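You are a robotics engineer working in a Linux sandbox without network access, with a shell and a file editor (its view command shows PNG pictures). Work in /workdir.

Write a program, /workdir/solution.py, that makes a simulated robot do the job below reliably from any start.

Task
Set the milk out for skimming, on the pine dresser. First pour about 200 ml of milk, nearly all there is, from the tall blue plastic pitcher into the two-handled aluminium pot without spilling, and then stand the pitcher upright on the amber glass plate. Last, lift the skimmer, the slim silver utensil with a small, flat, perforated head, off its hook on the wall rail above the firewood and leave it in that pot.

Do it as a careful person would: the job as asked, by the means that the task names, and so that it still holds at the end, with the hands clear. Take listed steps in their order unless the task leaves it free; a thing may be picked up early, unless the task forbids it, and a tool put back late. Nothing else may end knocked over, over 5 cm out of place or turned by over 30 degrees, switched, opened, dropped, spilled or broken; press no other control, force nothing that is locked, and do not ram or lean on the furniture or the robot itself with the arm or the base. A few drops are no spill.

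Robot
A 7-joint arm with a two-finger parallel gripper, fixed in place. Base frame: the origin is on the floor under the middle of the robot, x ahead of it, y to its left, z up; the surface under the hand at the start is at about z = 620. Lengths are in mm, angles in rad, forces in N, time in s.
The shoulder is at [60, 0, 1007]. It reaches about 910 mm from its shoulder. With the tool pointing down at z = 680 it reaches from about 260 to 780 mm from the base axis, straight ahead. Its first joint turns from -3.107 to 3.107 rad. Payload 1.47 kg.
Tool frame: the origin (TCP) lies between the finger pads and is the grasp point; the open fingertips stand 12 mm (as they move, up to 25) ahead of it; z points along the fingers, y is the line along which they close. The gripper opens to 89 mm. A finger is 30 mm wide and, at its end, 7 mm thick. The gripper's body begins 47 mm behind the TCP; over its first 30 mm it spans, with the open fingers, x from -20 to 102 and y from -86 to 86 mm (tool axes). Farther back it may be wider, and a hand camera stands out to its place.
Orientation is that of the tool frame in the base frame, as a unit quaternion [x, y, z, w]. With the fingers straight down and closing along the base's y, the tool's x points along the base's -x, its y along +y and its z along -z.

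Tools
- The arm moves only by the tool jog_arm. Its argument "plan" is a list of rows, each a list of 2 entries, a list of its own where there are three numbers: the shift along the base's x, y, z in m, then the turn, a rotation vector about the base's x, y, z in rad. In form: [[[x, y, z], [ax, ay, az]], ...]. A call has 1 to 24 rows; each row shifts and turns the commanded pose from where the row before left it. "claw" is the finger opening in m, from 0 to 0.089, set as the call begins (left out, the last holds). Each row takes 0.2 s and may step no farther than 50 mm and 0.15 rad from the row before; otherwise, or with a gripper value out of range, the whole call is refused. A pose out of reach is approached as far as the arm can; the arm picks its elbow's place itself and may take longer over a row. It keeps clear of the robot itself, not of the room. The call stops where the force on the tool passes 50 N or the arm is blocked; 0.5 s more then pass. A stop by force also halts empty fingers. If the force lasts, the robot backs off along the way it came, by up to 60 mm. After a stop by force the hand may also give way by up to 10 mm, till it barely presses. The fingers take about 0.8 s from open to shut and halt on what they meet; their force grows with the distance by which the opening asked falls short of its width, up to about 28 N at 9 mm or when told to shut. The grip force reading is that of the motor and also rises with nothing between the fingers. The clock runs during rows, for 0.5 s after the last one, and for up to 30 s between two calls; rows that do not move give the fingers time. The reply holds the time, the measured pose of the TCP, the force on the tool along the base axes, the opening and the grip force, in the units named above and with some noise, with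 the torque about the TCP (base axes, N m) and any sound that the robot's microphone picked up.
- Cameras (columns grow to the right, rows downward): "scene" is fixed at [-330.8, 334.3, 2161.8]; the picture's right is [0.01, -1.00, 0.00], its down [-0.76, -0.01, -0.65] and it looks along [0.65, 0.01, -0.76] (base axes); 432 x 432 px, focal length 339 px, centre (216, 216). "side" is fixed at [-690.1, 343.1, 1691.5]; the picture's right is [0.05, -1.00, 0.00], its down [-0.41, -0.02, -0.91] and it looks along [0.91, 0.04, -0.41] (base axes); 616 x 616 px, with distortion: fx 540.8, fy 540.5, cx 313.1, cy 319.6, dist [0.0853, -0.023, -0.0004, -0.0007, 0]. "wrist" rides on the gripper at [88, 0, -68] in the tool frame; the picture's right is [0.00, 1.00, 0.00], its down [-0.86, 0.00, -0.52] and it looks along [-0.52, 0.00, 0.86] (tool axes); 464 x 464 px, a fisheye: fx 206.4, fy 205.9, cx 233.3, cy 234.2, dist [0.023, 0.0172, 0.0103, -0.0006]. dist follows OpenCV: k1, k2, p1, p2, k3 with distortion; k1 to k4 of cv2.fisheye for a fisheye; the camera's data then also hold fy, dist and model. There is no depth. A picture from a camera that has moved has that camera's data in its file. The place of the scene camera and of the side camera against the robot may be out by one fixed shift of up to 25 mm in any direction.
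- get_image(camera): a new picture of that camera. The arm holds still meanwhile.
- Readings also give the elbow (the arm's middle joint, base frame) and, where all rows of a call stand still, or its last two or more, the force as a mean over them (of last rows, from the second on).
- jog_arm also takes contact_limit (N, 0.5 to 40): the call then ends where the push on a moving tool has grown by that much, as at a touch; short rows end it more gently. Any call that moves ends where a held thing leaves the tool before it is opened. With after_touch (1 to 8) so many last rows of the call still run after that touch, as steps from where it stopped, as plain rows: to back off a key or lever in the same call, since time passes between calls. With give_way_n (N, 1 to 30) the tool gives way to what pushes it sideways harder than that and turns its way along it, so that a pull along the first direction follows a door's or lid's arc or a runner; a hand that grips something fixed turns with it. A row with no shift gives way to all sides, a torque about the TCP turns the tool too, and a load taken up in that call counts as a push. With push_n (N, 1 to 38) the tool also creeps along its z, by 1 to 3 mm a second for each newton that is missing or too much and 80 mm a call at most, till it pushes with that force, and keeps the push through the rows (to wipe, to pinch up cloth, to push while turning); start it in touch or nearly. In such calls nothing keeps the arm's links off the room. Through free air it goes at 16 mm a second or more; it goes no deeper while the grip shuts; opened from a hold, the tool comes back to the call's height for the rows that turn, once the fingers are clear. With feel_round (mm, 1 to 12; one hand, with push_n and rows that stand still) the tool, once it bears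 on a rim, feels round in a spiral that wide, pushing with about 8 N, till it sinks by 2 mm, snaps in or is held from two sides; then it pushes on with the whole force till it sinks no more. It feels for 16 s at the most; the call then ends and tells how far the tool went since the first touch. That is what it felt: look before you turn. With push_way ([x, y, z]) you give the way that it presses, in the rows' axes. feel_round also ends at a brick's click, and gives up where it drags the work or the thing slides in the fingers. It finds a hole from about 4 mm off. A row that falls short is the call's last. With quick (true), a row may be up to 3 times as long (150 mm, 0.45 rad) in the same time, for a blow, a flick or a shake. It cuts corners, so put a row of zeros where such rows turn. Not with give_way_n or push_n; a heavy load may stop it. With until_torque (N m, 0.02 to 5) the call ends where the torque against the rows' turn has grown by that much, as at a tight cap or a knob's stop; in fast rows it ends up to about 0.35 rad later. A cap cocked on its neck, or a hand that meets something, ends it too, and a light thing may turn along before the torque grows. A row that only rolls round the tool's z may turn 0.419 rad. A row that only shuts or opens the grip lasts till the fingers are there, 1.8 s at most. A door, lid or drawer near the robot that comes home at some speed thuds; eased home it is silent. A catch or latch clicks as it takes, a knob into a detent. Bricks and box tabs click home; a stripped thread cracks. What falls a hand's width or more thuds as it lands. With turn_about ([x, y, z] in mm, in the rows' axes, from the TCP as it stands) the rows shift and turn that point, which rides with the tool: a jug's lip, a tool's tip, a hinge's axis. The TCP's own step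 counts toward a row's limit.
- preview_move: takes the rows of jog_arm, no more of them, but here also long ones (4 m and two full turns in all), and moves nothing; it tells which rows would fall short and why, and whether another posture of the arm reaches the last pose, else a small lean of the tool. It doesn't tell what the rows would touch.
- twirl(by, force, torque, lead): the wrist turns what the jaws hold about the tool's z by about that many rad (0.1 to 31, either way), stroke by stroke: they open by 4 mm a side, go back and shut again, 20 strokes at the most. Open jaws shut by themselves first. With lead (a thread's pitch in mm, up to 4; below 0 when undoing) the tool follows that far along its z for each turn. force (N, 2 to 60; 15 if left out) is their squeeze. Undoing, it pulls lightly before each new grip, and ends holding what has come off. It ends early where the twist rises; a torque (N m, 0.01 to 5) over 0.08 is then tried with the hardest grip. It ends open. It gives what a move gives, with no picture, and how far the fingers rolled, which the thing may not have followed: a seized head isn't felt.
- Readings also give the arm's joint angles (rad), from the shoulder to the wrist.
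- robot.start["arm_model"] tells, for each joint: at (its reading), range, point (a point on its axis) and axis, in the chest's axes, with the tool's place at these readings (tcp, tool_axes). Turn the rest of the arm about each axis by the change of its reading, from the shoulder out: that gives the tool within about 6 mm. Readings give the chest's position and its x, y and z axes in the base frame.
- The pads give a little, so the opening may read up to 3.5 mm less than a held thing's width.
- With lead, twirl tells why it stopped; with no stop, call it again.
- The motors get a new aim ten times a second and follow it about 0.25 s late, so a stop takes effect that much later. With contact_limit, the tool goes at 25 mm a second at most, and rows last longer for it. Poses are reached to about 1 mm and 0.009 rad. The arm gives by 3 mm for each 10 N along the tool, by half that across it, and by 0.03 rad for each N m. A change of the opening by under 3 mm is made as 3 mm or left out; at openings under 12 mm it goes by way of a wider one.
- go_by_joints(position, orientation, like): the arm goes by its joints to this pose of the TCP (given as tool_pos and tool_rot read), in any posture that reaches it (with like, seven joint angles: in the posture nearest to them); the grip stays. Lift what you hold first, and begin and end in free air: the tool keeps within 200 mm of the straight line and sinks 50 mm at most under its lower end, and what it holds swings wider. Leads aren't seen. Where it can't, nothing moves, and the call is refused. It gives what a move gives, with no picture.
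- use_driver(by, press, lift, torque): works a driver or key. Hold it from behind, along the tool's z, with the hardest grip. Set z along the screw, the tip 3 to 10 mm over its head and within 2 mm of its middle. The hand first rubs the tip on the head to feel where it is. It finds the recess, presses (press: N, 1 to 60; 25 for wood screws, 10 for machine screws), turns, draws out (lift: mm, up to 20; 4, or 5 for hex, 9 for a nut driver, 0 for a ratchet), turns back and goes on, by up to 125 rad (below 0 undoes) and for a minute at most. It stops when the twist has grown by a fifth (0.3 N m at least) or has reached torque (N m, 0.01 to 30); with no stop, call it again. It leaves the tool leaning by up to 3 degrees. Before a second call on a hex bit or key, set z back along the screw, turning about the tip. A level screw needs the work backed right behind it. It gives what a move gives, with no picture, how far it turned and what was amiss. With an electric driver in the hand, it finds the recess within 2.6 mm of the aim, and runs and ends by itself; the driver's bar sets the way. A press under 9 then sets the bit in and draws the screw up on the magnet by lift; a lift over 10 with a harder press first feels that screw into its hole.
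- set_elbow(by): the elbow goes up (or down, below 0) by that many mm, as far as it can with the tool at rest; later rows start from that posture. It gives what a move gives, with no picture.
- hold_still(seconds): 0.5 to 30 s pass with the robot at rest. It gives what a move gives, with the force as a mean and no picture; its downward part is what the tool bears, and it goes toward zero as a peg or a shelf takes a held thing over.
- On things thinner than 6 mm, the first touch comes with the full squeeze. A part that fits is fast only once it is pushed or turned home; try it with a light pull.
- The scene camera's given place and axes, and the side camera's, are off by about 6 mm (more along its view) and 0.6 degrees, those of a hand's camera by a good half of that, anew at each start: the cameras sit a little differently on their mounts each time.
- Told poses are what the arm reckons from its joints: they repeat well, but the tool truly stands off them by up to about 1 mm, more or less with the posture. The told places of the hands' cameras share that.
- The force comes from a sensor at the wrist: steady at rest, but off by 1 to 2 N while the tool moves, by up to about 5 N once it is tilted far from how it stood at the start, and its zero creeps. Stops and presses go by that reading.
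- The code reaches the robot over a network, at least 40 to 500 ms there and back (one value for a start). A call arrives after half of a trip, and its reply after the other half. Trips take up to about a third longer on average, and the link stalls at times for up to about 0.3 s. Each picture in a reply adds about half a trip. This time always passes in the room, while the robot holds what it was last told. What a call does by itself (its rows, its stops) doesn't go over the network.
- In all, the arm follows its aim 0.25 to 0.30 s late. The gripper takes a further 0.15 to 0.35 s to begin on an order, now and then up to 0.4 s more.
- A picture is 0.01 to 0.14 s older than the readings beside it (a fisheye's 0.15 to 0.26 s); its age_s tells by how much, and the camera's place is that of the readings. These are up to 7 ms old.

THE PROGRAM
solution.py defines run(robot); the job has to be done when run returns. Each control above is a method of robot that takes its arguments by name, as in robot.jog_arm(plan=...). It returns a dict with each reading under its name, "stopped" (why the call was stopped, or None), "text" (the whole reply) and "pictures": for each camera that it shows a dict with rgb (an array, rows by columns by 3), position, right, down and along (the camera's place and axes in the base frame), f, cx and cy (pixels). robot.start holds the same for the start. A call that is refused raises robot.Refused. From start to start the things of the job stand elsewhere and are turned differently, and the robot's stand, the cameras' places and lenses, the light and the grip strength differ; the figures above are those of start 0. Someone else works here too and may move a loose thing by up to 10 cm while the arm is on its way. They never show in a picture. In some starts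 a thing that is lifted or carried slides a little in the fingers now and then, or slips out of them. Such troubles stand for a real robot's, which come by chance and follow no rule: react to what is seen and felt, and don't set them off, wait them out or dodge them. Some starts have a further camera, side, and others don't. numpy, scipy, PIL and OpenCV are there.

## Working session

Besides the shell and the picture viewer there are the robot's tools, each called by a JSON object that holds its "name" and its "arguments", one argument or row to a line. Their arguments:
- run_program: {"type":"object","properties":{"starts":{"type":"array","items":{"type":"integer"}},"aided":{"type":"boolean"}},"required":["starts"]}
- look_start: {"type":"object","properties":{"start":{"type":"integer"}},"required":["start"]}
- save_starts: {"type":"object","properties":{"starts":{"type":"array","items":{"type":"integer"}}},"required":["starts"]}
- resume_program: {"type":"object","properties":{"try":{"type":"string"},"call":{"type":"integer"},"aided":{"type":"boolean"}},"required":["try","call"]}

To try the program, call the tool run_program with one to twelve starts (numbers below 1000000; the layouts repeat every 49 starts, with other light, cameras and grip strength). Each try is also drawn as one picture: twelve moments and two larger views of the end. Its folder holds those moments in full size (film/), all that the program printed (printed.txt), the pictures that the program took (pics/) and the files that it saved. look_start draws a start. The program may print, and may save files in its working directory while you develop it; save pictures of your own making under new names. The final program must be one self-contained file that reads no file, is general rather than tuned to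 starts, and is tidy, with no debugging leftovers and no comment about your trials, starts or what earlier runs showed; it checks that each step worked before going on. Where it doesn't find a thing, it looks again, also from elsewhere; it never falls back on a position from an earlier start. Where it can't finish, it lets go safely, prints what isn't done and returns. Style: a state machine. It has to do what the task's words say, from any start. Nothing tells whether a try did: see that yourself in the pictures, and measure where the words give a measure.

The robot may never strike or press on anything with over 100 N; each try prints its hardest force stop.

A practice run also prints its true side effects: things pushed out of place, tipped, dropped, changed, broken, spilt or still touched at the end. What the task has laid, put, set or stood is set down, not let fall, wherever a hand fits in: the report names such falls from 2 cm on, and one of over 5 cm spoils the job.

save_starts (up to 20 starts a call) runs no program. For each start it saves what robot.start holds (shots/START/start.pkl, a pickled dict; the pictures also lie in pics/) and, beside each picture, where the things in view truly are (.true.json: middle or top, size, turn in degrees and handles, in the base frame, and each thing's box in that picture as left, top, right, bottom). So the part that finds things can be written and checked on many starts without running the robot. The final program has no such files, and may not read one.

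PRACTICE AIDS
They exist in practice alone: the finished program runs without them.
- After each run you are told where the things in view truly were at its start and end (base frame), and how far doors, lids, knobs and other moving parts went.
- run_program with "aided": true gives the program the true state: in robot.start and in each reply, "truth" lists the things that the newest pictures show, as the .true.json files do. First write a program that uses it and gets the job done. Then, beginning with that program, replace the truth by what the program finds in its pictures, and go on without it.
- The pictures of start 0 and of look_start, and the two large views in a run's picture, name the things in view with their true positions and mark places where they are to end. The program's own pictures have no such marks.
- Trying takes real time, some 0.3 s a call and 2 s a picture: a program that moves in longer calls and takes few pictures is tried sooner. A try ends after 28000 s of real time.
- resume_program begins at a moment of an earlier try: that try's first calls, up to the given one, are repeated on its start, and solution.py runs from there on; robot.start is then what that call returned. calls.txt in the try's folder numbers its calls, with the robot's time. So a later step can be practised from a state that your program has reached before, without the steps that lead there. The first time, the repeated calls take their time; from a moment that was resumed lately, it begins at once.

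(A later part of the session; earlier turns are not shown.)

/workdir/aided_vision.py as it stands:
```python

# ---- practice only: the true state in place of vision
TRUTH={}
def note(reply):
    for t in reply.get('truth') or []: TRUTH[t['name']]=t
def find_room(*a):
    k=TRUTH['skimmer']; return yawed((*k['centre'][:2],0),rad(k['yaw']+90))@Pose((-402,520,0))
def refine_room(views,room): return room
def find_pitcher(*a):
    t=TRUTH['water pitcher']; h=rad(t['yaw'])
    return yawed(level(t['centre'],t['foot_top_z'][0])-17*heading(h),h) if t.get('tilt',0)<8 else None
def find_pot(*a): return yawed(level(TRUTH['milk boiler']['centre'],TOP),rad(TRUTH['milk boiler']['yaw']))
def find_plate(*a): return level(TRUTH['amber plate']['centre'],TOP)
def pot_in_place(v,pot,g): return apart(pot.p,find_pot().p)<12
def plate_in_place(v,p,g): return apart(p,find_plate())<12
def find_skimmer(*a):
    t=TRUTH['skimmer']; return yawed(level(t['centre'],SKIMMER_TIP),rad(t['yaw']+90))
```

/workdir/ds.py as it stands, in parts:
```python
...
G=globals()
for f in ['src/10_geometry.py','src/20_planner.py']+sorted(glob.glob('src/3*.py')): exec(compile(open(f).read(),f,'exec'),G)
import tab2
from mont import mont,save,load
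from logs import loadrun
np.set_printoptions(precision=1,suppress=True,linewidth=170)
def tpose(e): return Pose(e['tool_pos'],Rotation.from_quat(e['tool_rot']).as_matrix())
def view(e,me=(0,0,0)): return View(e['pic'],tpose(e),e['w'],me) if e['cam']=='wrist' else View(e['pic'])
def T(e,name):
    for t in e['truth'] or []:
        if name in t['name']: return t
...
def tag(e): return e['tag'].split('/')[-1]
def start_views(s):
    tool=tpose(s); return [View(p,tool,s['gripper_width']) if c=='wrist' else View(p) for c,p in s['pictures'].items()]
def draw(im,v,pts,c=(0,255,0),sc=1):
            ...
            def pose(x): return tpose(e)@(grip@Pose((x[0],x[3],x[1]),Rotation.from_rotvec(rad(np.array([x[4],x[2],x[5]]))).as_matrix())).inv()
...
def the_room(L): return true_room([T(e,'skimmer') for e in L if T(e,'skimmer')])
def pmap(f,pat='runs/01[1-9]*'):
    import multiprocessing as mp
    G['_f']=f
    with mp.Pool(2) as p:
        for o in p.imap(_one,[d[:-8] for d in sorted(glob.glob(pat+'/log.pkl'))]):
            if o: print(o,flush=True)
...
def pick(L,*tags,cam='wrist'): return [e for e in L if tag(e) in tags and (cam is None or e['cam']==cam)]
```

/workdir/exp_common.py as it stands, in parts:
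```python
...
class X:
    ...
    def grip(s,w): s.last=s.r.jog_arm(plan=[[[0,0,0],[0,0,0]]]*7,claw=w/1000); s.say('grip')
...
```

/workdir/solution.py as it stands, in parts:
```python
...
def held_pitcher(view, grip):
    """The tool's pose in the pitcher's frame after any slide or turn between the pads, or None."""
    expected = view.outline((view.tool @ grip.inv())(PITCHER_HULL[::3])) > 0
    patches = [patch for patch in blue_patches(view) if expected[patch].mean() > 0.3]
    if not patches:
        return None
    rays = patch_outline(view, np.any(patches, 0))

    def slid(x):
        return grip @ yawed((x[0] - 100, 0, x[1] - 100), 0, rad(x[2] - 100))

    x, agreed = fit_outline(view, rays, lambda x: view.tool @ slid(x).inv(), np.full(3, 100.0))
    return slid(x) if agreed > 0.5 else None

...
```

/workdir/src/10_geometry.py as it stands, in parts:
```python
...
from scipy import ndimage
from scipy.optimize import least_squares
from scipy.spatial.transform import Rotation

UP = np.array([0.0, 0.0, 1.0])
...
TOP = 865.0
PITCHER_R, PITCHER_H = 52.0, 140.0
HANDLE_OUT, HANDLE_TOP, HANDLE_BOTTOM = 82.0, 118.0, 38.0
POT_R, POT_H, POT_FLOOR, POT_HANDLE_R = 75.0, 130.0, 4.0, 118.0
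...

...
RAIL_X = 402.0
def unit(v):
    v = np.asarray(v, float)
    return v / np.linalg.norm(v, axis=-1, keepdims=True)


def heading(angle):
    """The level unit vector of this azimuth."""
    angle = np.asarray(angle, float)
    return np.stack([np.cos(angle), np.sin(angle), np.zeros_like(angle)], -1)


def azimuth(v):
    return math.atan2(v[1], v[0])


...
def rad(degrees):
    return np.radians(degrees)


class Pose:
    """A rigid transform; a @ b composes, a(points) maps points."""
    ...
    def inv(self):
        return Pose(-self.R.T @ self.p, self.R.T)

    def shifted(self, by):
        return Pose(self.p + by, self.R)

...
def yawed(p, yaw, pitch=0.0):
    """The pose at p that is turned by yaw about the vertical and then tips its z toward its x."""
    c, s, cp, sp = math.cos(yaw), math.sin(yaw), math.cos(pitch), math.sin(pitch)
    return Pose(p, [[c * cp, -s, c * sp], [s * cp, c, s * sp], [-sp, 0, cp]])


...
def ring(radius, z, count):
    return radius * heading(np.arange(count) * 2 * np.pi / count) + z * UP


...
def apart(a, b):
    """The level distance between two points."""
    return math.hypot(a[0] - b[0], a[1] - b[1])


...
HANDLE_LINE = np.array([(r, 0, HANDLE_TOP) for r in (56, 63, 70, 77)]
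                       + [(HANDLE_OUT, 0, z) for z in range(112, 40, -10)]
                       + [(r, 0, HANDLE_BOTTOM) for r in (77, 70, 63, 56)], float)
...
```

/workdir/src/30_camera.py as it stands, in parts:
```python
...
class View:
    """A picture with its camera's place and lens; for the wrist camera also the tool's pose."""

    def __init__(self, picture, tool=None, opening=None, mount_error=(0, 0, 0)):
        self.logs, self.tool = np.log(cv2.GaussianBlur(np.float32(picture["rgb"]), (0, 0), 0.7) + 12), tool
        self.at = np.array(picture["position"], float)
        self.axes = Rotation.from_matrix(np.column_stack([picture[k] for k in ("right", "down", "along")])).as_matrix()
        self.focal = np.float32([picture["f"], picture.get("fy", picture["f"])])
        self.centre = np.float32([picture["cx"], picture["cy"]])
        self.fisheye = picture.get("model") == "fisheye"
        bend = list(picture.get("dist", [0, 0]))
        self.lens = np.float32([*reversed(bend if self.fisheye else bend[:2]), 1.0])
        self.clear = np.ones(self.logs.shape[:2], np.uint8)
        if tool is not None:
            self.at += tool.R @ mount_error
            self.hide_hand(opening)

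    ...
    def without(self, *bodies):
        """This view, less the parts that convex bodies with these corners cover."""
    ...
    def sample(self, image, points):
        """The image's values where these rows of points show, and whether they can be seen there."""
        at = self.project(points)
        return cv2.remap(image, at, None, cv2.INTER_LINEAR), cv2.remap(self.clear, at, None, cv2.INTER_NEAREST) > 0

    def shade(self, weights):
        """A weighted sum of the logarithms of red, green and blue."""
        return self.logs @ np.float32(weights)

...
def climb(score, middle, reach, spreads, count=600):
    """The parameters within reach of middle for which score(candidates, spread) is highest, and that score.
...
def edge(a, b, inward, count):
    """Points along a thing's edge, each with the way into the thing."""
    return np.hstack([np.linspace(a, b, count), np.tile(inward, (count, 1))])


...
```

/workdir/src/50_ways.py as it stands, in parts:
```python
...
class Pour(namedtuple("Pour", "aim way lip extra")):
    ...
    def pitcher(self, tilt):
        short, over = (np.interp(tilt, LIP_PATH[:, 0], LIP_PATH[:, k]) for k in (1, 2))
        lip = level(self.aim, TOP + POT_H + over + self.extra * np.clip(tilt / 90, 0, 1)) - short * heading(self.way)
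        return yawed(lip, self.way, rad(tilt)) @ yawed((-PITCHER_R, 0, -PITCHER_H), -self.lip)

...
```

View /workdir/v/a.png

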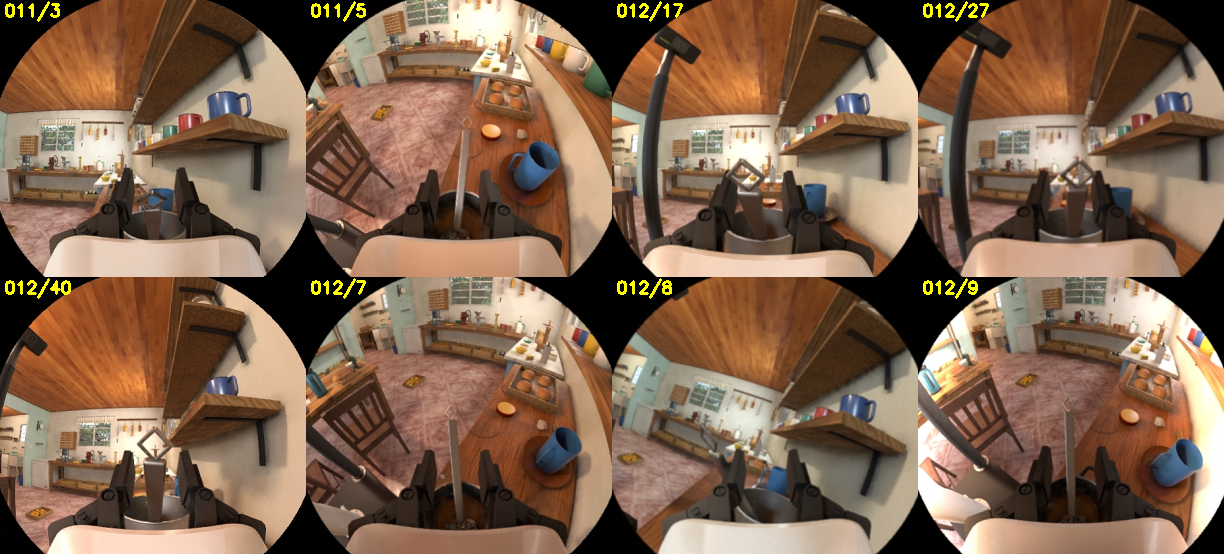

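```bash
cd /workdir && cat > src/32_things.py <<'E'


# ---------------------------------------------------------------- finding the things

BLUE, BRIGHT, DARK = (-1.0, 0.0, 1.0), (0.2, 0.5, 0.3), (-0.5, -0.5, 0.0)
TINTS = np.column_stack([BRIGHT, (1.0, -1.0, 0.0), (0.0, 0.7, -0.7)])
WIDE, NARROW = (9, 6, 4, 3, 2, 1.5, 1.5, 1.5), (2.3, 1.8, 1.4, 1.4, 1.4)
AROUND = ring(1.0, 0, 48)
PITCHER_HULL = np.vstack([ring(PITCHER_R + 3, 0, 16), ring(PITCHER_R + 3, PITCHER_H, 16)])
POT_MOUTH = ring(POT_R + 3, POT_H, 16)
POT_HULL = np.vstack([ring(POT_R + 3, 0, 16), POT_MOUTH])
POT_HANDLE = np.array([(r, -26, 112) for r in range(80, 108, 6)] + [(110, y, 112) for y in range(-21, 22, 6)]
                      + [(r, 26, 112) for r in range(104, 76, -6)], float)
POT_HANDLES = np.vstack([POT_HANDLE, POT_HANDLE * (-1, -1, 1)])

# The skimmer's face. The bar's sides and their bevels run from 0 to 1; its end, with the ring, counts from BAR_TOP.
HEAD_MIDDLE, HEAD_ROUND = np.array([-6.0, 0.0, 54.0]), ring(1.0, 0, 16)[:, [2, 0, 1]]
BAR_SIDES = np.vstack([edge((-6, side * y, 0), (-6, side * y, 1), (0, 1, 0), count)
                       for side in (1, -1) for y, count in ((8.3, 16), (6.4, 6))])
BAR_END = np.vstack([edge((-6, -7, 0), (-6, 7, 0), (0, 0, 1), 10)]
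                    + [edge((-6, y, -2), (-6, y, -14), (0, 1, 0), 3) for y in (-8.3, 8.3)]
                    + [edge((-6, 2.5 * side, 14.5 + tall * half), (-6, wide * side, 14.5 + 1.5 * half),
                            (0, 0.8 * side, 0.6 * half), 3)
                       for side in (1, -1) for half in (1, -1) for wide, tall in ((10.5, 13.0), (7.0, 8.5))])
SKIMMER_EDGES = np.vstack([edge((-6, y, 110), (-6, y, BAR_TOP - 3), (0, 1, 0), 24) for y in (-9, 9)]
                          + [BAR_END[:10] + (0, 0, BAR_TOP, 0, 0, 0), np.hstack([HEAD_MIDDLE + 49 * HEAD_ROUND, HEAD_ROUND])])


def pitcher_fit(view, feet, spread, axes=np.eye(3)[None]):
    """How well the blue outline and the dark mouth of a pitcher show in each of these poses."""
    eye = ((view.at - feet)[:, None] @ axes)[:, 0]
    facing = eye @ AROUND.T > PITCHER_R
    graze = np.arccos(np.minimum(1, PITCHER_R / np.hypot(eye[:, :1], eye[:, 1:2])))
    sides = heading(np.arctan2(eye[:, 1:2], eye[:, :1]) + graze * np.repeat([1, -1], 10))
    outward = np.concatenate([AROUND + 0 * feet[:, None], sides], 1) @ axes.transpose(0, 2, 1)
    heights = np.hstack([~facing, np.tile(np.linspace(0.1, 0.9, 10), (len(feet), 2))])[..., None]
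    foot, up, mouth = feet[:, None], PITCHER_H * axes[:, None, :, 2], outward[:, :len(AROUND)]
    outline = view.rise(np.clip(view.shade(BLUE), -0.45, 0.35), foot + PITCHER_R * outward + heights * up, -outward, spread)
    near_rim = view.rise(view.shade(BRIGHT), foot + (PITCHER_R - 4.5) * mouth + up, mouth, spread) * facing
    return (np.tanh(outline / 0.45).sum(1) + np.tanh(near_rim / 0.35).sum(1)) / outline.shape[1]


def pot_fit(view, feet, spread):
    """How well the pot's rim shows, brighter than its inside and greyer than the wood, at each of these places."""
    rim = feet[:, None] + POT_H * UP
    inner = view.rise(view.shade(BRIGHT), rim + (POT_R - 4) * AROUND, AROUND, spread)
    outer = view.rise(view.shade(BLUE), rim + (POT_R + 2) * AROUND, -AROUND, spread)
    return (np.tanh(inner / 0.4) + 0.5 * np.tanh(outer / 0.25)).mean(1) / 1.5


def plate_fit(view, feet, spread):
    """How much more the colour changes across the plate's rim than along it and inside it, at each of these places."""
    colours, out = view.shade(TINTS), ring(1.0, 0, 96)

    def change(radius, way):
        rise = view.rise(colours, feet[:, None] + (PLATE_H - 1) * UP + radius * out, way, spread)
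        return np.linalg.norm(rise + np.roll(rise, 1, 1) + np.roll(rise, -1, 1), axis=-1) / 3

    across, along, inside = change(PLATE_R, out), change(PLATE_R, np.cross(UP, out)), change(PLATE_R - 11, out)
    seen = across * along * inside > 0
    lead = (2 * across - along - inside) / (2 * across + along + inside + 0.04)
    return (lead * seen).sum(1) / np.maximum(seen.sum(1), 0.7 * len(out))


def edges_fit(view, points, across, spread):
    """How much of each row of points lies on an edge of any colour, as far as it can be seen."""
    change = np.linalg.norm(view.rise(view.shade(TINTS), points, across, spread), axis=-1)
    return np.tanh(change / 0.45).sum(1) / np.maximum((change > 0).sum(1), change.shape[1] / 2)


def locate(fit, views, middle, reach, spreads, grain):
    """Where a thing shows best within reach (along x and y) of the pose middle, by its two best views, and how well."""
    def score(shifts, spread):
        return np.sort([fit(view, middle(shifts @ np.eye(2, 3)), spread) for view in views], 0)[-2:].mean(0)

    shift, best = climb(score, np.zeros(2), np.array(reach, float), spreads, max(300, int(np.prod(reach) / grain)))
    return middle([*shift, 0]), best


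def clearest_turn(views, foot, line, weights):
    """The yaw at which this line of points on a thing shows most clearly as a ridge."""
    yaws = rad(np.arange(360.0))
    points = foot + np.array([yawed((0, 0, 0), yaw)(line) for yaw in yaws])
    total, count = 0, 8
    for view in views:
        across = 9 * unit(np.cross(points - view.at, np.gradient(points, axis=1)))
        (on, seen), (left, _), (right, _) = (view.sample(view.shade(weights), points + k * across) for k in (0, 1, -1))
        total, count = total + (np.clip(on - np.maximum(left, right), 0, 0.8) * seen).sum(1), count + seen.sum(1)
    return yaws[ndimage.gaussian_filter1d(total / count, 1.5, mode="wrap").argmax()]


def on_dresser(room):
    """The middle and the reach of the part of the dresser where the things can stand."""
    return room @ Pose((220, 320, TOP)), (210, 300)


def find_pitcher(views, room, plate):
    """The pose of the pitcher, upright on the dresser or on the plate, or None."""
    foot, fit = locate(pitcher_fit, views, *on_dresser(room), WIDE, 150)
    if plate is not None and apart(foot, plate) < PLATE_R:
        foot, fit = locate(pitcher_fit, views, Pose(foot + PLATE_FLOOR * UP), (12, 12), NARROW, 150)
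    if fit > 0.33:
        return yawed(foot, clearest_turn([view.without(foot + PITCHER_HULL) for view in views], foot, HANDLE_LINE, BLUE))
    return None


def find_pot(views, middle, reach):
    """The pose of the pot, with its handles along x, or None."""
    foot, fit = locate(pot_fit, views, middle, reach, NARROW, 30)
    if fit > 0.32:
        return yawed(foot, clearest_turn([view.without(foot + POT_MOUTH) for view in views], foot, POT_HANDLES, DARK))
    return None


def find_plate(views, middle, reach):
    foot, fit = locate(plate_fit, views, middle, reach, NARROW, 40)
    return foot if fit > 0.33 else None


def find_skimmer(view, middle, reach, by_head):
    """The pose of the hanging skimmer, or None; by_head tells it from its neighbours by its small head full of holes."""
    grain = cv2.blur(np.abs(cv2.Laplacian(view.shade(BRIGHT), -1, ksize=3)), (3, 3))

    def fit(view, tips, spread):
        inside, around = (np.median(view.sample(grain, tips[:, None] + (HEAD_MIDDLE + r * HEAD_ROUND) @ middle.R.T)[0], 1)
                          for r in (26, 66))
        points, across = tips[:, None] + SKIMMER_EDGES[:, :3] @ middle.R.T, SKIMMER_EDGES[:, 3:] @ middle.R.T
        return edges_fit(view, points, across, spread) + by_head * (inside - around) / (inside + around + 0.1)

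    tip, best = locate(fit, [view], middle, reach, WIDE[2:], 10)
    return Pose(tip, middle.R) if best > (0.7 if by_head else 0.35) else None


def skimmer_in_pot(views, pot):
    """Whether the skimmer's bar is seen to lean out over the pot's rim."""
    def score(guesses, spread):
        out, lean = heading(guesses[:, :1]), guesses[:, 1:, None]
        along = np.sin(lean) * out + np.cos(lean) * UP
        line = pot.p + 62 * out + POT_H * UP + np.linspace(-40, 135, 24)[:, None] * along
        sides = [(view, unit(np.cross(line - view.at, along))) for view in views]
        return np.max([np.minimum(*(edges_fit(view, line + half * across, across, spread) for half in (9, -9)))
                       for view, across in sides], 0)

    return climb(score, rad([0, 46]), rad([180, 6]), NARROW)[1] > 0.45


def held_pitcher(view, grip):
    """The tool's pose in the pitcher's frame after any slide or turn between the pads, or None."""
    held = grip.inv()

    def score(slides, spread):
        back = Rotation.from_rotvec(-rad(slides[:, 2:]) * (0, 1, 0)).as_matrix()
        feet = (back @ (held.p - slides[:, [0, 0, 1]] * (1, 0, 1))[..., None])[..., 0]
        return pitcher_fit(view, view.tool(feet), spread, view.tool.R @ back @ held.R)

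    (x, z, turn), fit = climb(score, np.array([0.0, -12.0, 0.0]), np.array([40.0, 32.0, 32.0]), WIDE)
    return grip @ yawed((x, 0, z), 0, rad(turn)) if fit > 0.22 else None


def held_skimmer(view, grip):
    """The tool's pose in the skimmer's frame after any slide along the bar or turn between the pads."""
    pads = Pose((0, 0, BAR_DEPTH))

    def score(guesses, spread):
        slide, aside, turn, _ = guesses.T
        back = Rotation.from_rotvec(-rad(guesses[:, 2:]) @ np.eye(3)[1:]).as_matrix()
        axes = (view.tool.R @ back @ grip.R.T).transpose(0, 2, 1)
        origins = view.tool(pads.p + aside[:, None, None] * (0, 1, 0))
        length = (BAR_TOP - grip(pads.p)[2] - slide)[:, None, None]
        sides = BAR_SIDES[:, :3] * (1, 1, 0) + (30 + (length - 33) * BAR_SIDES[:, 2:3]) * UP
        return (edges_fit(view, origins + sides @ axes, BAR_SIDES[:, 3:] @ axes, spread)
                + 0.8 * edges_fit(view, origins + (BAR_END[:, :3] + length * UP) @ axes, BAR_END[:, 3:] @ axes, spread)
                - 0.004 * np.hypot(slide, 1.5 * turn))

    (slide, _, turn, _), _ = climb(score, np.array([12.0, 0, 0, 0]), np.array([24.0, 2, 25, 1]), WIDE, 1000)
    return (grip @ pads @ yawed((0, 0, 0), 0, rad(turn)) @ pads.inv()).shifted(slide * UP)


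def find_camera_error(views, room, pitcher, pot):
    """How far a fixed camera stands off its told place, from the things that its views show."""
    points, inward = room(DRESSER_EDGES[:, :3]), DRESSER_EDGES[:, 3:] @ room.R.T

    def score(errors, spread):
        return sum(np.tanh(view.rise(view.shade(WOOD), points - errors[:, None], inward, spread) / 0.3).mean(1)
                   + pitcher_fit(view, pitcher.p - errors, spread) / 2 + pot_fit(view, pot.p - errors, spread)
                   for view in views)

    return climb(score, np.zeros(3), np.full(3, 50.0), (3, 2, 1.5, 1, 1))[0]
E
cat > src/31_room.py <<'E'


# ---------------------------------------------------------------- finding the room

WOOD = (0.8, -0.4, -0.6)
# Where the wood of the dresser, of the rail and of the shelves ends.
DRESSER_EDGES = np.vstack([edge((463, 10, TOP), (463, 700, TOP), (-1, 0, 0), 24),
                           edge((-4, 10, TOP), (-4, 700, TOP), (1, 0, 0), 18),
                           edge((150, -4, TOP), (455, -4, TOP), (0, 1, 0), 18),
                           edge((460, 7, 740), (460, 7, TOP - 35), (-0.7, 0.7, 0), 6)])
ROOM_EDGES = np.vstack([DRESSER_EDGES, edge((455, -232, 1655), (455, -232, 1675), (0, -1, 0), 4)]
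                       + [edge((455, -240, z), (455, -1100, z), (0, 0, way), 8) for z, way in ((1636, 1), (1696, -1))]
                       + [edge((274, 40, z), (274, 600, z), (0, 0, 1), 6) for z in (1488, 1788)]
                       + [edge((300, 5, z), (450, 5, z), (0, 1, 0), 6) for z in (1200, 1500, 1800)])


def room_fit(edges, views, places, spread):
    """How well these edges of the room show if the robot stands at each of these places (x, y, yaw) in it."""
    turns_back = Rotation.from_rotvec(places[:, 2:] * UP).as_matrix()
    points, inward = (edges[:, :3] - places[:, None] * (1, 1, 0)) @ turns_back, edges[:, 3:] @ turns_back
    return np.mean([np.tanh(view.rise(view.shade(WOOD), points, inward, spread) / 0.3).mean(1) for view in views], 0)


def refine_room(views, room, reach):
    """The room's pose near this one that fits the dresser in the pictures best, and how well it does."""
    robot = room.inv()
    (x, y, yaw), fit = climb(partial(room_fit, DRESSER_EDGES, views), np.array([*robot.p[:2], azimuth(robot.R[:, 0])]),
                             reach * np.array([1, 1, 1 / 600]), (10, 6, 4, 3, 2, 2, 2))
    return yawed((x, y, 0), yaw).inv(), fit


def find_room(fixed_views, wrist_views):
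    """The room's pose, or None if the wrist camera's last view does not bear it out."""
    (x, y, yaw), _ = climb(partial(room_fit, ROOM_EDGES, fixed_views + wrist_views), np.array([-320.0, 0.0, 0.0]),
                           np.array([240.0, 620.0, rad(120)]), (22, 18, 14, 10, 8, 6), 3000)
    room, fit = refine_room(wrist_views[-1:], yawed((x, y, 0), yaw).inv(), 70.0)
    return room if fit > ROOM_OK else None
ROOM_OK = 0.3
E
python - <<'E'
s=open('src/10_geometry.py').read().replace("SKIMMER_TIP, SKIMMER_HEAD_R, SKIMMER_RING = 1277.0, 45.0, 1615.0","SKIMMER_TIP, SKIMMER_RING, SKIMMER_HEAD_R, BAR_TOP = 1277.0, 1615.0, 45.0, 318.0\n# How far the skimmer's bar lies ahead of the TCP when it is held.\nBAR_DEPTH = 8.0").replace(", POT_HANDLE_R = 75.0, 130.0, 4.0, 118.0"," = 75.0, 130.0, 4.0").replace("from scipy.optimize import least_squares\n",""); open('src/10_geometry.py','w').write(s)
s=open('ds.py').read().replace("import tab2\n","import tab2\nfrom scipy.optimize import least_squares\n").replace("View(e['pic'],tpose(e),e['w'],me)","View(e['pic'],me,tpose(e),e['w'])").replace("View(p,tool,s['gripper_width'])","View(p,(0,0,0),tool,s['gripper_width'])"); open('ds.py','w').write(s)
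s=open('src/30_camera.py').read()
s=s.replace('''    """A picture with its camera's place and lens; for the wrist camera also the tool's pose."""

    def __init__(self, picture, tool=None, opening=None, mount_error=(0, 0, 0)):''','''    """A picture with its camera's lens and place, less a known error; for the wrist camera also the tool's pose."""

    def __init__(self, picture, error=(0, 0, 0), tool=None, opening=None):''')
s=s.replace('''self.at = np.array(picture["position"], float)''','''self.at = np.array(picture["position"], float) + (tool or Pose()).R @ error''').replace("        if tool is not None:\n            self.at += tool.R @ mount_error\n","        if tool:\n")
open('src/30_camera.py','w').write(s)
E
cat > t1.py <<'E'
from ds import *
def f(n,L,me):
    room=the_room(L); t0=time.time()
    fixed=[view(e) for e in L[:3] if tag(e)=='start' and e['cam']=='scene']; w=[view(e,me) for e in pick(L,'start','look_around')]
    def err(r): d=room.inv()@r; return f"{d((200,200,0))[:2]-200} {np.degrees(azimuth(d.R[:,0])):.1f}"
    r=find_room(fixed,w); 
    if not r: return 'none'
    ft=refine_room(w[-1:],r,5)[1]
    false=max(refine_room(w[-1:],room@yawed((x,y,0),rad(a)),50)[1] for x,y,a in((0,0,30),(0,0,-30),(0,-300,0),(0,300,0),(200,0,0),(-200,0,0),(0,0,90),(0,0,-90)))
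    sv=[view(e,me) for e in pick(L,'survey')[:2]]
    r2,f2=refine_room(sv+w[-1:],r,45); r3,f3=refine_room(sv,r,45)
    o=f"{err(r)} f{ft:.2f}/{false:.2f} | {err(r2)} f{f2:.2f} | {err(r3)} f{f3:.2f}"
    B=pick(L,'take_skimmer')
    if B:
        c=np.array(T(B[0],'skimmer')['centre']); k=find_skimmer(view(B[0],me),r3@Pose((RAIL_X,-530,SKIMMER_TIP)),(25,270),True); k2=k and find_skimmer(view(B[2],me),k,(18,12),False)
        o+=f" sk {k and ((k.p-c)@room.R)[:2]} {k2 and ((k2.p-c)@room.R)[:2]} {find_skimmer(view(B[0],me),r3@Pose((RAIL_X,-700,SKIMMER_TIP)),(25,120),True) is None}"
    return o
pmap(f)
E
OMP_NUM_THREADS=1 python t1.py 2>&1 | tail -20
```

```text
011/0   [-10.3  -5.4] 1.5 f0.44/0.31 | [-1.7 -3.3] 0.2 f0.40 | [ 0.9 -3.9] 0.2 f0.43 sk [6.8 1.3] [-2.5  2.4] False
011/3   [-0.7  0.5] -0.8 f0.60/0.42 | [-0.1  4.2] -0.7 f0.53 | [-0.3  4.1] -0.2 f0.52 sk [1.2 2. ] [6.  0.9] False
011/5   [-6.5 -4.8] 0.5 f0.66/0.35 | [-2.9 -3.1] 0.6 f0.56 | [-2.   0.2] 0.5 f0.54 sk [10.  2.] [2.1 1.4] False
012/11  [ 3.2 -2.5] 0.2 f0.50/0.24 | [ 1.  -3.6] 0.8 f0.49 | [-1.6  0.4] 0.5 f0.51 sk [ 7.8 -0.2] [1.3 0.5] False
012/12  [ -0.7 -10.3] 1.5 f0.48/0.33 | [ 3.  -8.7] 0.3 f0.47 | [ 3.7 -6. ] 0.1 f0.51
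012/17  [ 3.6 -3.8] 1.0 f0.41/0.31 | [ 0.7 -3.4] -0.0 f0.45 | [ 0.6 -2.3] -0.3 f0.48 sk [ -29.  -173.3] None False
012/27  none
012/35  [-6.2 -0.8] 2.1 f0.44/0.32 | [-2.7  0.4] 0.5 f0.52 | [-1.7  0.5] 0.3 f0.58 sk [10.9 -0.8] [0.9 0.3] False
012/40  [ -1.  -13.3] 1.0 f0.63/0.44 | [-2.8 -1.1] 0.1 f0.58 | [-2.6 -1.2] 0.1 f0.56 sk [ 8.2 -0.4] [1.2 0. ] False
012/6   [ 2.3 -2. ] 0.3 f0.60/0.37 | [ 6.7 -2.4] -0.1 f0.52 | [ 7.5 -2.4] -0.1 f0.49
012/7   [-1.8  0.4] -0.5 f0.53/0.40 | [-1.3  2.9] -0.0 f0.54 | [-0.3  4.1] 0.3 f0.53 sk [8.8 1.5] [1.2 1.7] False
012/8   [-0.6  2.2] -0.2 f0.57/0.40 | [0.6 2.6] -0.3 f0.52 | [ 4.4 -8.1] 0.6 f0.48 sk [15.5  2.1] [0.5 3.4] False
012/9   [-0.3 -0.4] -0.2 f0.66/0.38 | [0.6 1.5] 0.1 f0.59 | [2.2 3.4] 0.1 f0.56 sk [6.2 0.8] [2.3 0.4] False
```

```bash
cd /workdir && ls && wc -l src/* && cat build.sh && cat src/10_geometry.py
```

```text
aided_vision.py
body.py
build.sh
cam.py
dbg_tail.py
ds.py
exp_common.py
exp_tail.py
kin.py
logs.py
m1.txt
m2.txt
mock.py
mont.py
pics
plan_test.py
plan_test2.py
runs
shots
showlog.py
solution.py
src
src_old
src_old2
start0
t1.py
t2.py
t3.py
t4.py
t5.py
t6.py
tab.py
tab2.py
tr.sh
v
why.py
xlib.py
  124 src/10_geometry.py
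  200 src/20_planner.py
  125 src/30_camera.py
   38 src/31_room.py
  188 src/32_things.py
   88 src/40_arm.py
  212 src/50_ways.py
  359 src/60_job.py
 1334 total
#!/bin/bash
# build.sh aided | debug | final
cd /workdir
case $1 in
 aided) cat src/[123]*.py aided_vision.py src/[456]*.py dbg_tail.py > solution.py;;
 debug) cat src/*.py dbg_tail.py > solution.py;;
 final) cat src/*.py > solution.py;;
esac
python -c "import ast;ast.parse(open('/workdir/solution.py').read())" && wc -l solution.py
import copy
import itertools
import math
from collections import namedtuple
from functools import partial

import cv2
import numpy as np
from scipy import ndimage
from scipy.spatial.transform import Rotation

UP = np.array([0.0, 0.0, 1.0])

# The things of the job (mm).
TOP = 865.0
PITCHER_R, PITCHER_H = 52.0, 140.0
HANDLE_OUT, HANDLE_TOP, HANDLE_BOTTOM = 82.0, 118.0, 38.0
POT_R, POT_H, POT_FLOOR = 75.0, 130.0, 4.0
PLATE_R, PLATE_H, PLATE_FLOOR = 106.0, 25.0, 5.0
SKIMMER_TIP, SKIMMER_RING, SKIMMER_HEAD_R, BAR_TOP = 1277.0, 1615.0, 45.0, 318.0
# How far the skimmer's bar lies ahead of the TCP when it is held.
BAR_DEPTH = 8.0

# The furniture as boxes (low corner, high corner) in the room's frame: x runs toward the wall,
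# y along it to the left, and the origin lies on the floor under the dresser's right front corner.
DRESSER = ((0, 0, 0), (465, 1500, TOP))
WALL = ((474, -3000, 0), (900, 3000, 3000))
SHELVES = ((274, 15, 1172), (474, 1500, 2200))
UTENSILS = ((370, -1300, 1250), (474, -220, 1700))
STOVE = ((-250, -2000, 0), (474, -600, 900))
FIREWOOD = ((0, -600, 0), (474, 0, 760))
RAIL_X = 402.0


def unit(v):
    v = np.asarray(v, float)
    return v / np.linalg.norm(v, axis=-1, keepdims=True)


def heading(angle):
    """The level unit vector of this azimuth."""
    angle = np.asarray(angle, float)
    return np.stack([np.cos(angle), np.sin(angle), np.zeros_like(angle)], -1)


def azimuth(v):
    return math.atan2(v[1], v[0])


def wrap(angle):
    return (angle + np.pi) % (2 * np.pi) - np.pi


def rad(degrees):
    return np.radians(degrees)


class Pose:
    """A rigid transform; a @ b composes, a(points) maps points."""

    def __init__(self, p=(0, 0, 0), R=np.eye(3)):
        self.p, self.R = np.array(p, float), np.array(R, float)

    def __matmul__(self, other):
        return Pose(self.p + self.R @ other.p, self.R @ other.R)

    def __call__(self, points):
        return np.asarray(points, float) @ self.R.T + self.p

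    def inv(self):
        return Pose(-self.R.T @ self.p, self.R.T)

    def shifted(self, by):
        return Pose(self.p + by, self.R)

    def turn_to(self, other):
        return Rotation.from_matrix(other.R @ self.R.T).as_rotvec()


def yawed(p, yaw, pitch=0.0):
    """The pose at p that is turned by yaw about the vertical and then tips its z toward its x."""
    c, s, cp, sp = math.cos(yaw), math.sin(yaw), math.cos(pitch), math.sin(pitch)
    return Pose(p, [[c * cp, -s, c * sp], [s * cp, c, s * sp], [-sp, 0, cp]])


def pointing(p, yaw, lean):
    """The tool at p, leaning from straight down toward the azimuth yaw, its camera on top."""
    return yawed(p, yaw + np.pi, lean - np.pi)


def densify(poses, step=40.0, turn=0.12):
    """Positions and orientations in small steps along straight lines through these poses."""
    ps, Rs = [poses[0].p[None]], [poses[0].R[None]]
    for a, b in zip(poses, poses[1:]):
        w = a.turn_to(b)
        n = max(1, math.ceil(max(np.linalg.norm(b.p - a.p) / step, np.linalg.norm(w) / turn)))
        t = np.arange(1, n + 1)[:, None] / n
        ps.append(a.p + t * (b.p - a.p))
        Rs.append(Rotation.from_rotvec(t * w).as_matrix() @ a.R)
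    return np.concatenate(ps), np.concatenate(Rs)


def ring(radius, z, count):
    return radius * heading(np.arange(count) * 2 * np.pi / count) + z * UP


def level(p, z):
    return np.array([p[0], p[1], z], float)


def apart(a, b):
    """The level distance between two points."""
    return math.hypot(a[0] - b[0], a[1] - b[1])


# The pitcher's frame stands in the middle of its foot, with x toward the handle. The skimmer's
# stands at the tip of its head, with z along the bar and x toward the wall as it hangs.
HANDLE_LINE = np.array([(r, 0, HANDLE_TOP) for r in (56, 63, 70, 77)]
                       + [(HANDLE_OUT, 0, z) for z in range(112, 40, -10)]
                       + [(r, 0, HANDLE_BOTTOM) for r in (77, 70, 63, 56)], float)
PITCHER_POINTS = np.concatenate([ring(PITCHER_R, z, 12) for z in (0, 45, 80, 110, PITCHER_H)]
                                + [HANDLE_LINE[3:13:3] + (5, 0, 0)])
SKIMMER_POINTS = np.concatenate([ring(SKIMMER_HEAD_R, 0, 8)[:, [2, 0, 1]] + SKIMMER_HEAD_R * UP,
                                 np.arange(120, 360, 38)[:, None] * UP])
```

```bash
cd /workdir && cat src/20_planner.py
```

```text
# ---------------------------------------------------------------- the arm's model and its paths

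HAND_BALLS = np.array([
    (0, 0, 5, 22), (0, 32, -38, 22), (0, -32, -38, 22), (0, 24, -75, 33), (0, -24, -75, 33),
    (0, 14, -115, 40), (0, -14, -115, 40), (-40, 0, -110, 30), (88, 0, -85, 27), (58, 0, -115, 18),
    (0, 0, -160, 42), (0, 0, -205, 44), (0, 0, -255, 50)], float)
OPEN_HAND_BALLS = np.vstack([HAND_BALLS, (0, 50, 0, 18), (0, -50, 0, 18), (0, 66, -42, 22), (0, -66, -42, 22)])
WRIST_BACK, WRIST_R = 260.0, 130.0
FURNITURE = (DRESSER, WALL, SHELVES, UTENSILS, STOVE, FIREWOOD)
IMPOSSIBLE = 1000.0

# An upright tube (solid if its inner radius is negative).
Drum = namedtuple("Drum", "centre inner outer low high")
MAST = [Drum(np.array([-115.0, 175.0]), -100, 12, 700, 1520), Drum(np.array([-85.0, 182.0]), -100, 75, 1520, 1590)]
# What one leg of a path has to keep clear of, and with what: the hand's spheres and a load's points.
Rules = namedtuple("Rules", "drums boxes balls load", defaults=(FURNITURE, HAND_BALLS, None))
# One way to do a step: a cost of its own, its legs (lists of poses), what else describes it, and the
# posture that the arm has to take for it first.
Option = namedtuple("Option", "cost legs info posture", defaults=(None, None))
# The ways to do a step, the rules of their legs, and a function that gives the step after an option.
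Step = namedtuple("Step", "options rules sequel", defaults=(None,))


def box_distance(points, box):
    low, high = np.array(box, float)
    out = np.abs(points - (low + high) / 2) - (high - low) / 2
    return np.linalg.norm(np.maximum(out, 0), axis=-1) + np.minimum(out.max(-1), 0)


def drum_distance(points, drum):
    radius = np.linalg.norm(points[..., :2] - drum.centre[:2], axis=-1)
    side = np.maximum(radius - drum.outer, drum.inner - radius)
    above = np.maximum(points[..., 2] - drum.high, drum.low - points[..., 2])
    return np.hypot(np.maximum(side, 0), np.maximum(above, 0)) + np.minimum(np.maximum(side, above), 0)


def nearness(gap, load_gap):
    """The cost of passing obstacles at these distances with the robot and with its load."""
    return ((np.maximum(0, 40 - gap) / 12) ** 2 + (np.maximum(0, 16 - load_gap) / 5) ** 2
            + IMPOSSIBLE * ((gap < 5) | (load_gap < 4)))


class ArmModel:
    """Kinematics of the arm, for many postures at once."""

    def __init__(self, start):
        model, chest = start["arm_model"], np.array(start["chest position"], float)
        self.at, self.limits = np.array(model["at"]), np.array(model["range"])
        self.points, self.axes = np.array(model["point"]) + chest, unit(model["axis"])
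        self.tcp = np.array(model["tcp"]) + chest
        self.tool = Rotation.from_matrix(np.array(model["tool_axes"]).T).as_matrix()
        self.shoulder = self.points[0]
        self.cross = np.array([np.cross(a, np.eye(3)).T for a in self.axes])

    def forward(self, q):
        """The tool's positions and orientations, and the joints' points and axes."""
        R, shift = np.tile(np.eye(3), (len(q), 1, 1)), np.zeros((len(q), 3))
        points, axes = np.empty((len(q), 7, 3)), np.empty((len(q), 7, 3))
        for i, K in enumerate(self.cross):
            points[:, i], axes[:, i] = R @ self.points[i] + shift, R @ self.axes[i]
            angle = (q[:, i] - self.at[i])[:, None, None]
            R = R @ (np.eye(3) + np.sin(angle) * K + (1 - np.cos(angle)) * (K @ K))
            shift = points[:, i] - R @ self.points[i]
        return R @ self.tcp + shift, R @ self.tool, points, axes

    def jacobian(self, q):
        p, R, points, axes = self.forward(q)
        return p, R, np.concatenate([np.cross(axes, p[:, None] - points) / 1000, axes], 2)

    def step_toward(self, q, p_aim, R_aim):
        """One least-motion step of the joints toward these poses, and how far off they were."""
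        p, R, J = self.jacobian(q)
        turn = Rotation.from_matrix(R_aim @ R.transpose(0, 2, 1)).as_rotvec()
        error = np.concatenate([(p_aim - p) / 1000, turn], 1)
        gain = np.linalg.solve(J.transpose(0, 2, 1) @ J + 2e-5 * np.eye(6), error[..., None])
        dq = (J @ gain)[..., 0]
        dq /= np.maximum(1, np.abs(dq).max(1, keepdims=True) / 0.5)
        return q + dq, np.linalg.norm(error[:, :3], axis=1) * 1000

    def swivelled(self, q, by):
        """The posture that holds the tool as q does, with the elbow swung round by about this much."""
        q = q[None]
        for _ in range(6):
            p, R, J = self.jacobian(q)
            free = np.linalg.svd(J[0].T)[2][-1]
            q = q + by / 6 * free * np.sign(free[0])
            for _ in range(3):
                q, _ = self.step_toward(q, p, R)
        return q[0]

    def balls(self, q, extra):
        """Spheres that cover the arm beyond the shoulder, and spheres that ride with the tool."""
        p, R, points, axes = self.forward(q)
        elbow, wrist = points[:, 3], points[:, 5]
        links = [(elbow, 75), ((elbow + points[:, 1]) / 2, 70), (wrist, 48),
                 (wrist + 50 * axes[:, 5], 45), (wrist - 50 * axes[:, 5], 45),
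                 (wrist - 90 * axes[:, 4], 58), (wrist - 180 * axes[:, 4], 56), (wrist - 270 * axes[:, 4], 60)]
        riding = p[:, None] + extra[:, :3] @ R.transpose(0, 2, 1)
        centres = np.concatenate([np.stack([c for c, _ in links], 1), riding], 1)
        return centres, np.concatenate([[r for _, r in links], extra[:, 3]])


def turns(a, b):
    """Straight paths from a to b, turning the short way and, in a wide turn, the long way too."""
    w = a.turn_to(b)
    angle = np.linalg.norm(w)
    if angle < 1.0:
        return [[a, b]]
    back = w * (1 - 2 * np.pi / angle)
    via = [Pose(a.p + t * (b.p - a.p), Rotation.from_rotvec(t * back).as_matrix() @ a.R) for t in (1 / 3, 2 / 3)]
    return [[a, b], [a, *via, b]]


class Planner:
    """Follows candidate paths with the arm's model and rates their clearance and ease."""

    def __init__(self, model, room):
        self.model, self.room = model, room

    def clearance(self, points, rules):
        local = self.room.inv()(points)
        return np.min([box_distance(local, b) for b in rules.boxes]
                      + [drum_distance(points, d) for d in rules.drums + MAST], 0)

    def rate(self, q, paths, rules):
        """The cost and the last posture of each path, begun in the postures q."""
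        dense = [densify(path, 30.0, 0.1) for path in paths]
        steps, q = np.array([len(p) for p, _ in dense]), q.copy()
        gap, load_gap, slack = np.full((3, len(q)), np.inf)
        speed, miss, travel = np.zeros((3, len(q)))
        failed = np.zeros(len(q), bool)
        for k in range(1, steps.max()):
            on = np.flatnonzero((steps > k) & ~failed)
            if not len(on):
                break
            p_aim, R_aim = (np.array([dense[i][part][k] for i in on]) for part in (0, 1))
            new = q[on]
            for _ in range(4):
                new, off = self.model.step_toward(new, p_aim, R_aim)
            moved = np.abs(new - q[on]).max(1)
            q[on] = new
            centres, radii = self.model.balls(new, rules.balls)
            gap[on] = np.minimum(gap[on], (self.clearance(centres, rules) - radii).min(1))
            if rules.load is not None:
                points = p_aim[:, None] + rules.load @ R_aim.transpose(0, 2, 1)
                load_gap[on] = np.minimum(load_gap[on], self.clearance(points, rules).min(1))
            to_limit = np.minimum(new - self.model.limits[:, 0], self.model.limits[:, 1] - new)
            slack[on] = np.minimum(slack[on], to_limit.min(1))
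            speed[on], miss[on] = np.maximum(speed[on], moved), np.maximum(miss[on], off)
            travel[on] += moved
            failed = (nearness(gap, load_gap) >= IMPOSSIBLE) | (slack < 0.04) | (miss > 1.5)
        cost = (0.1 * travel + nearness(gap, load_gap)
                + (np.maximum(0, 0.4 - slack) / 0.14) ** 2 + (np.maximum(0, speed - 0.17) / 0.07) ** 2)
        return cost + IMPOSSIBLE * failed, q

    def crowding(self, poses, rules):
        """The cost of having the hand and its load in each of these poses, whatever the arm does."""
        p, R = np.array([pose.p for pose in poses])[:, None], np.array([pose.R.T for pose in poses])
        gap = (self.clearance(p + rules.balls[:, :3] @ R, rules) - rules.balls[:, 3]).min(1)
        gap = np.minimum(gap, np.maximum(6, drum_distance(p[:, 0] - WRIST_BACK * R[:, 2], MAST[0]) - WRIST_R))
        return nearness(gap, np.inf if rules.load is None else self.clearance(p + rules.load @ R, rules).min(1))

    def rank(self, q0, step):
        """The possible options of a step, cheapest first, each with its whole cost and its last posture."""
        options = step.options
        cost = np.array([o.cost for o in options], float)
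        q = np.array([q0 if o.posture is None else o.posture for o in options])
        for leg, rules in enumerate(step.rules):
            on = np.flatnonzero(cost < IMPOSSIBLE)
            if len(on):
                more, q[on] = self.rate(q[on], [options[i].legs[leg] for i in on], rules)
                cost[on] += more
        return [(options[i]._replace(cost=cost[i]), q[i]) for i in np.argsort(cost) if cost[i] < IMPOSSIBLE]

    def best(self, q0, step):
        """The cheapest option of a step with the step after it counted in, or None."""
        best, tried = None, set()
        for option, q in self.rank(q0, step):
            if not step.sequel:
                return option
            if best and (best.cost < option.cost + 4 or len(tried) > 12) or len(tried) > 50:
                break
            if id(option.info) not in tried:
                tried.add(id(option.info))
                following = self.best(q, step.sequel(option))
                if following and (not best or option.cost + following.cost < best.cost):
                    best = option._replace(cost=option.cost + following.cost)
        return best

    def routes(self, a, b):
        """Paths from a to b: straight ones, and ones by way of the open air in front of the wall."""
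        paths = turns(a, b)
        middle = self.room.inv()((a.p + b.p) / 2)
        for x, rise, lean in itertools.product((40, 160), (0, 130), (25, 60)):
            p = self.room((x, middle[1], max(middle[2], 1200) + rise))
            via = pointing(p, azimuth(p - self.model.shoulder), rad(lean))
            paths += [first + [b] for first in turns(a, via)]
        return paths
```

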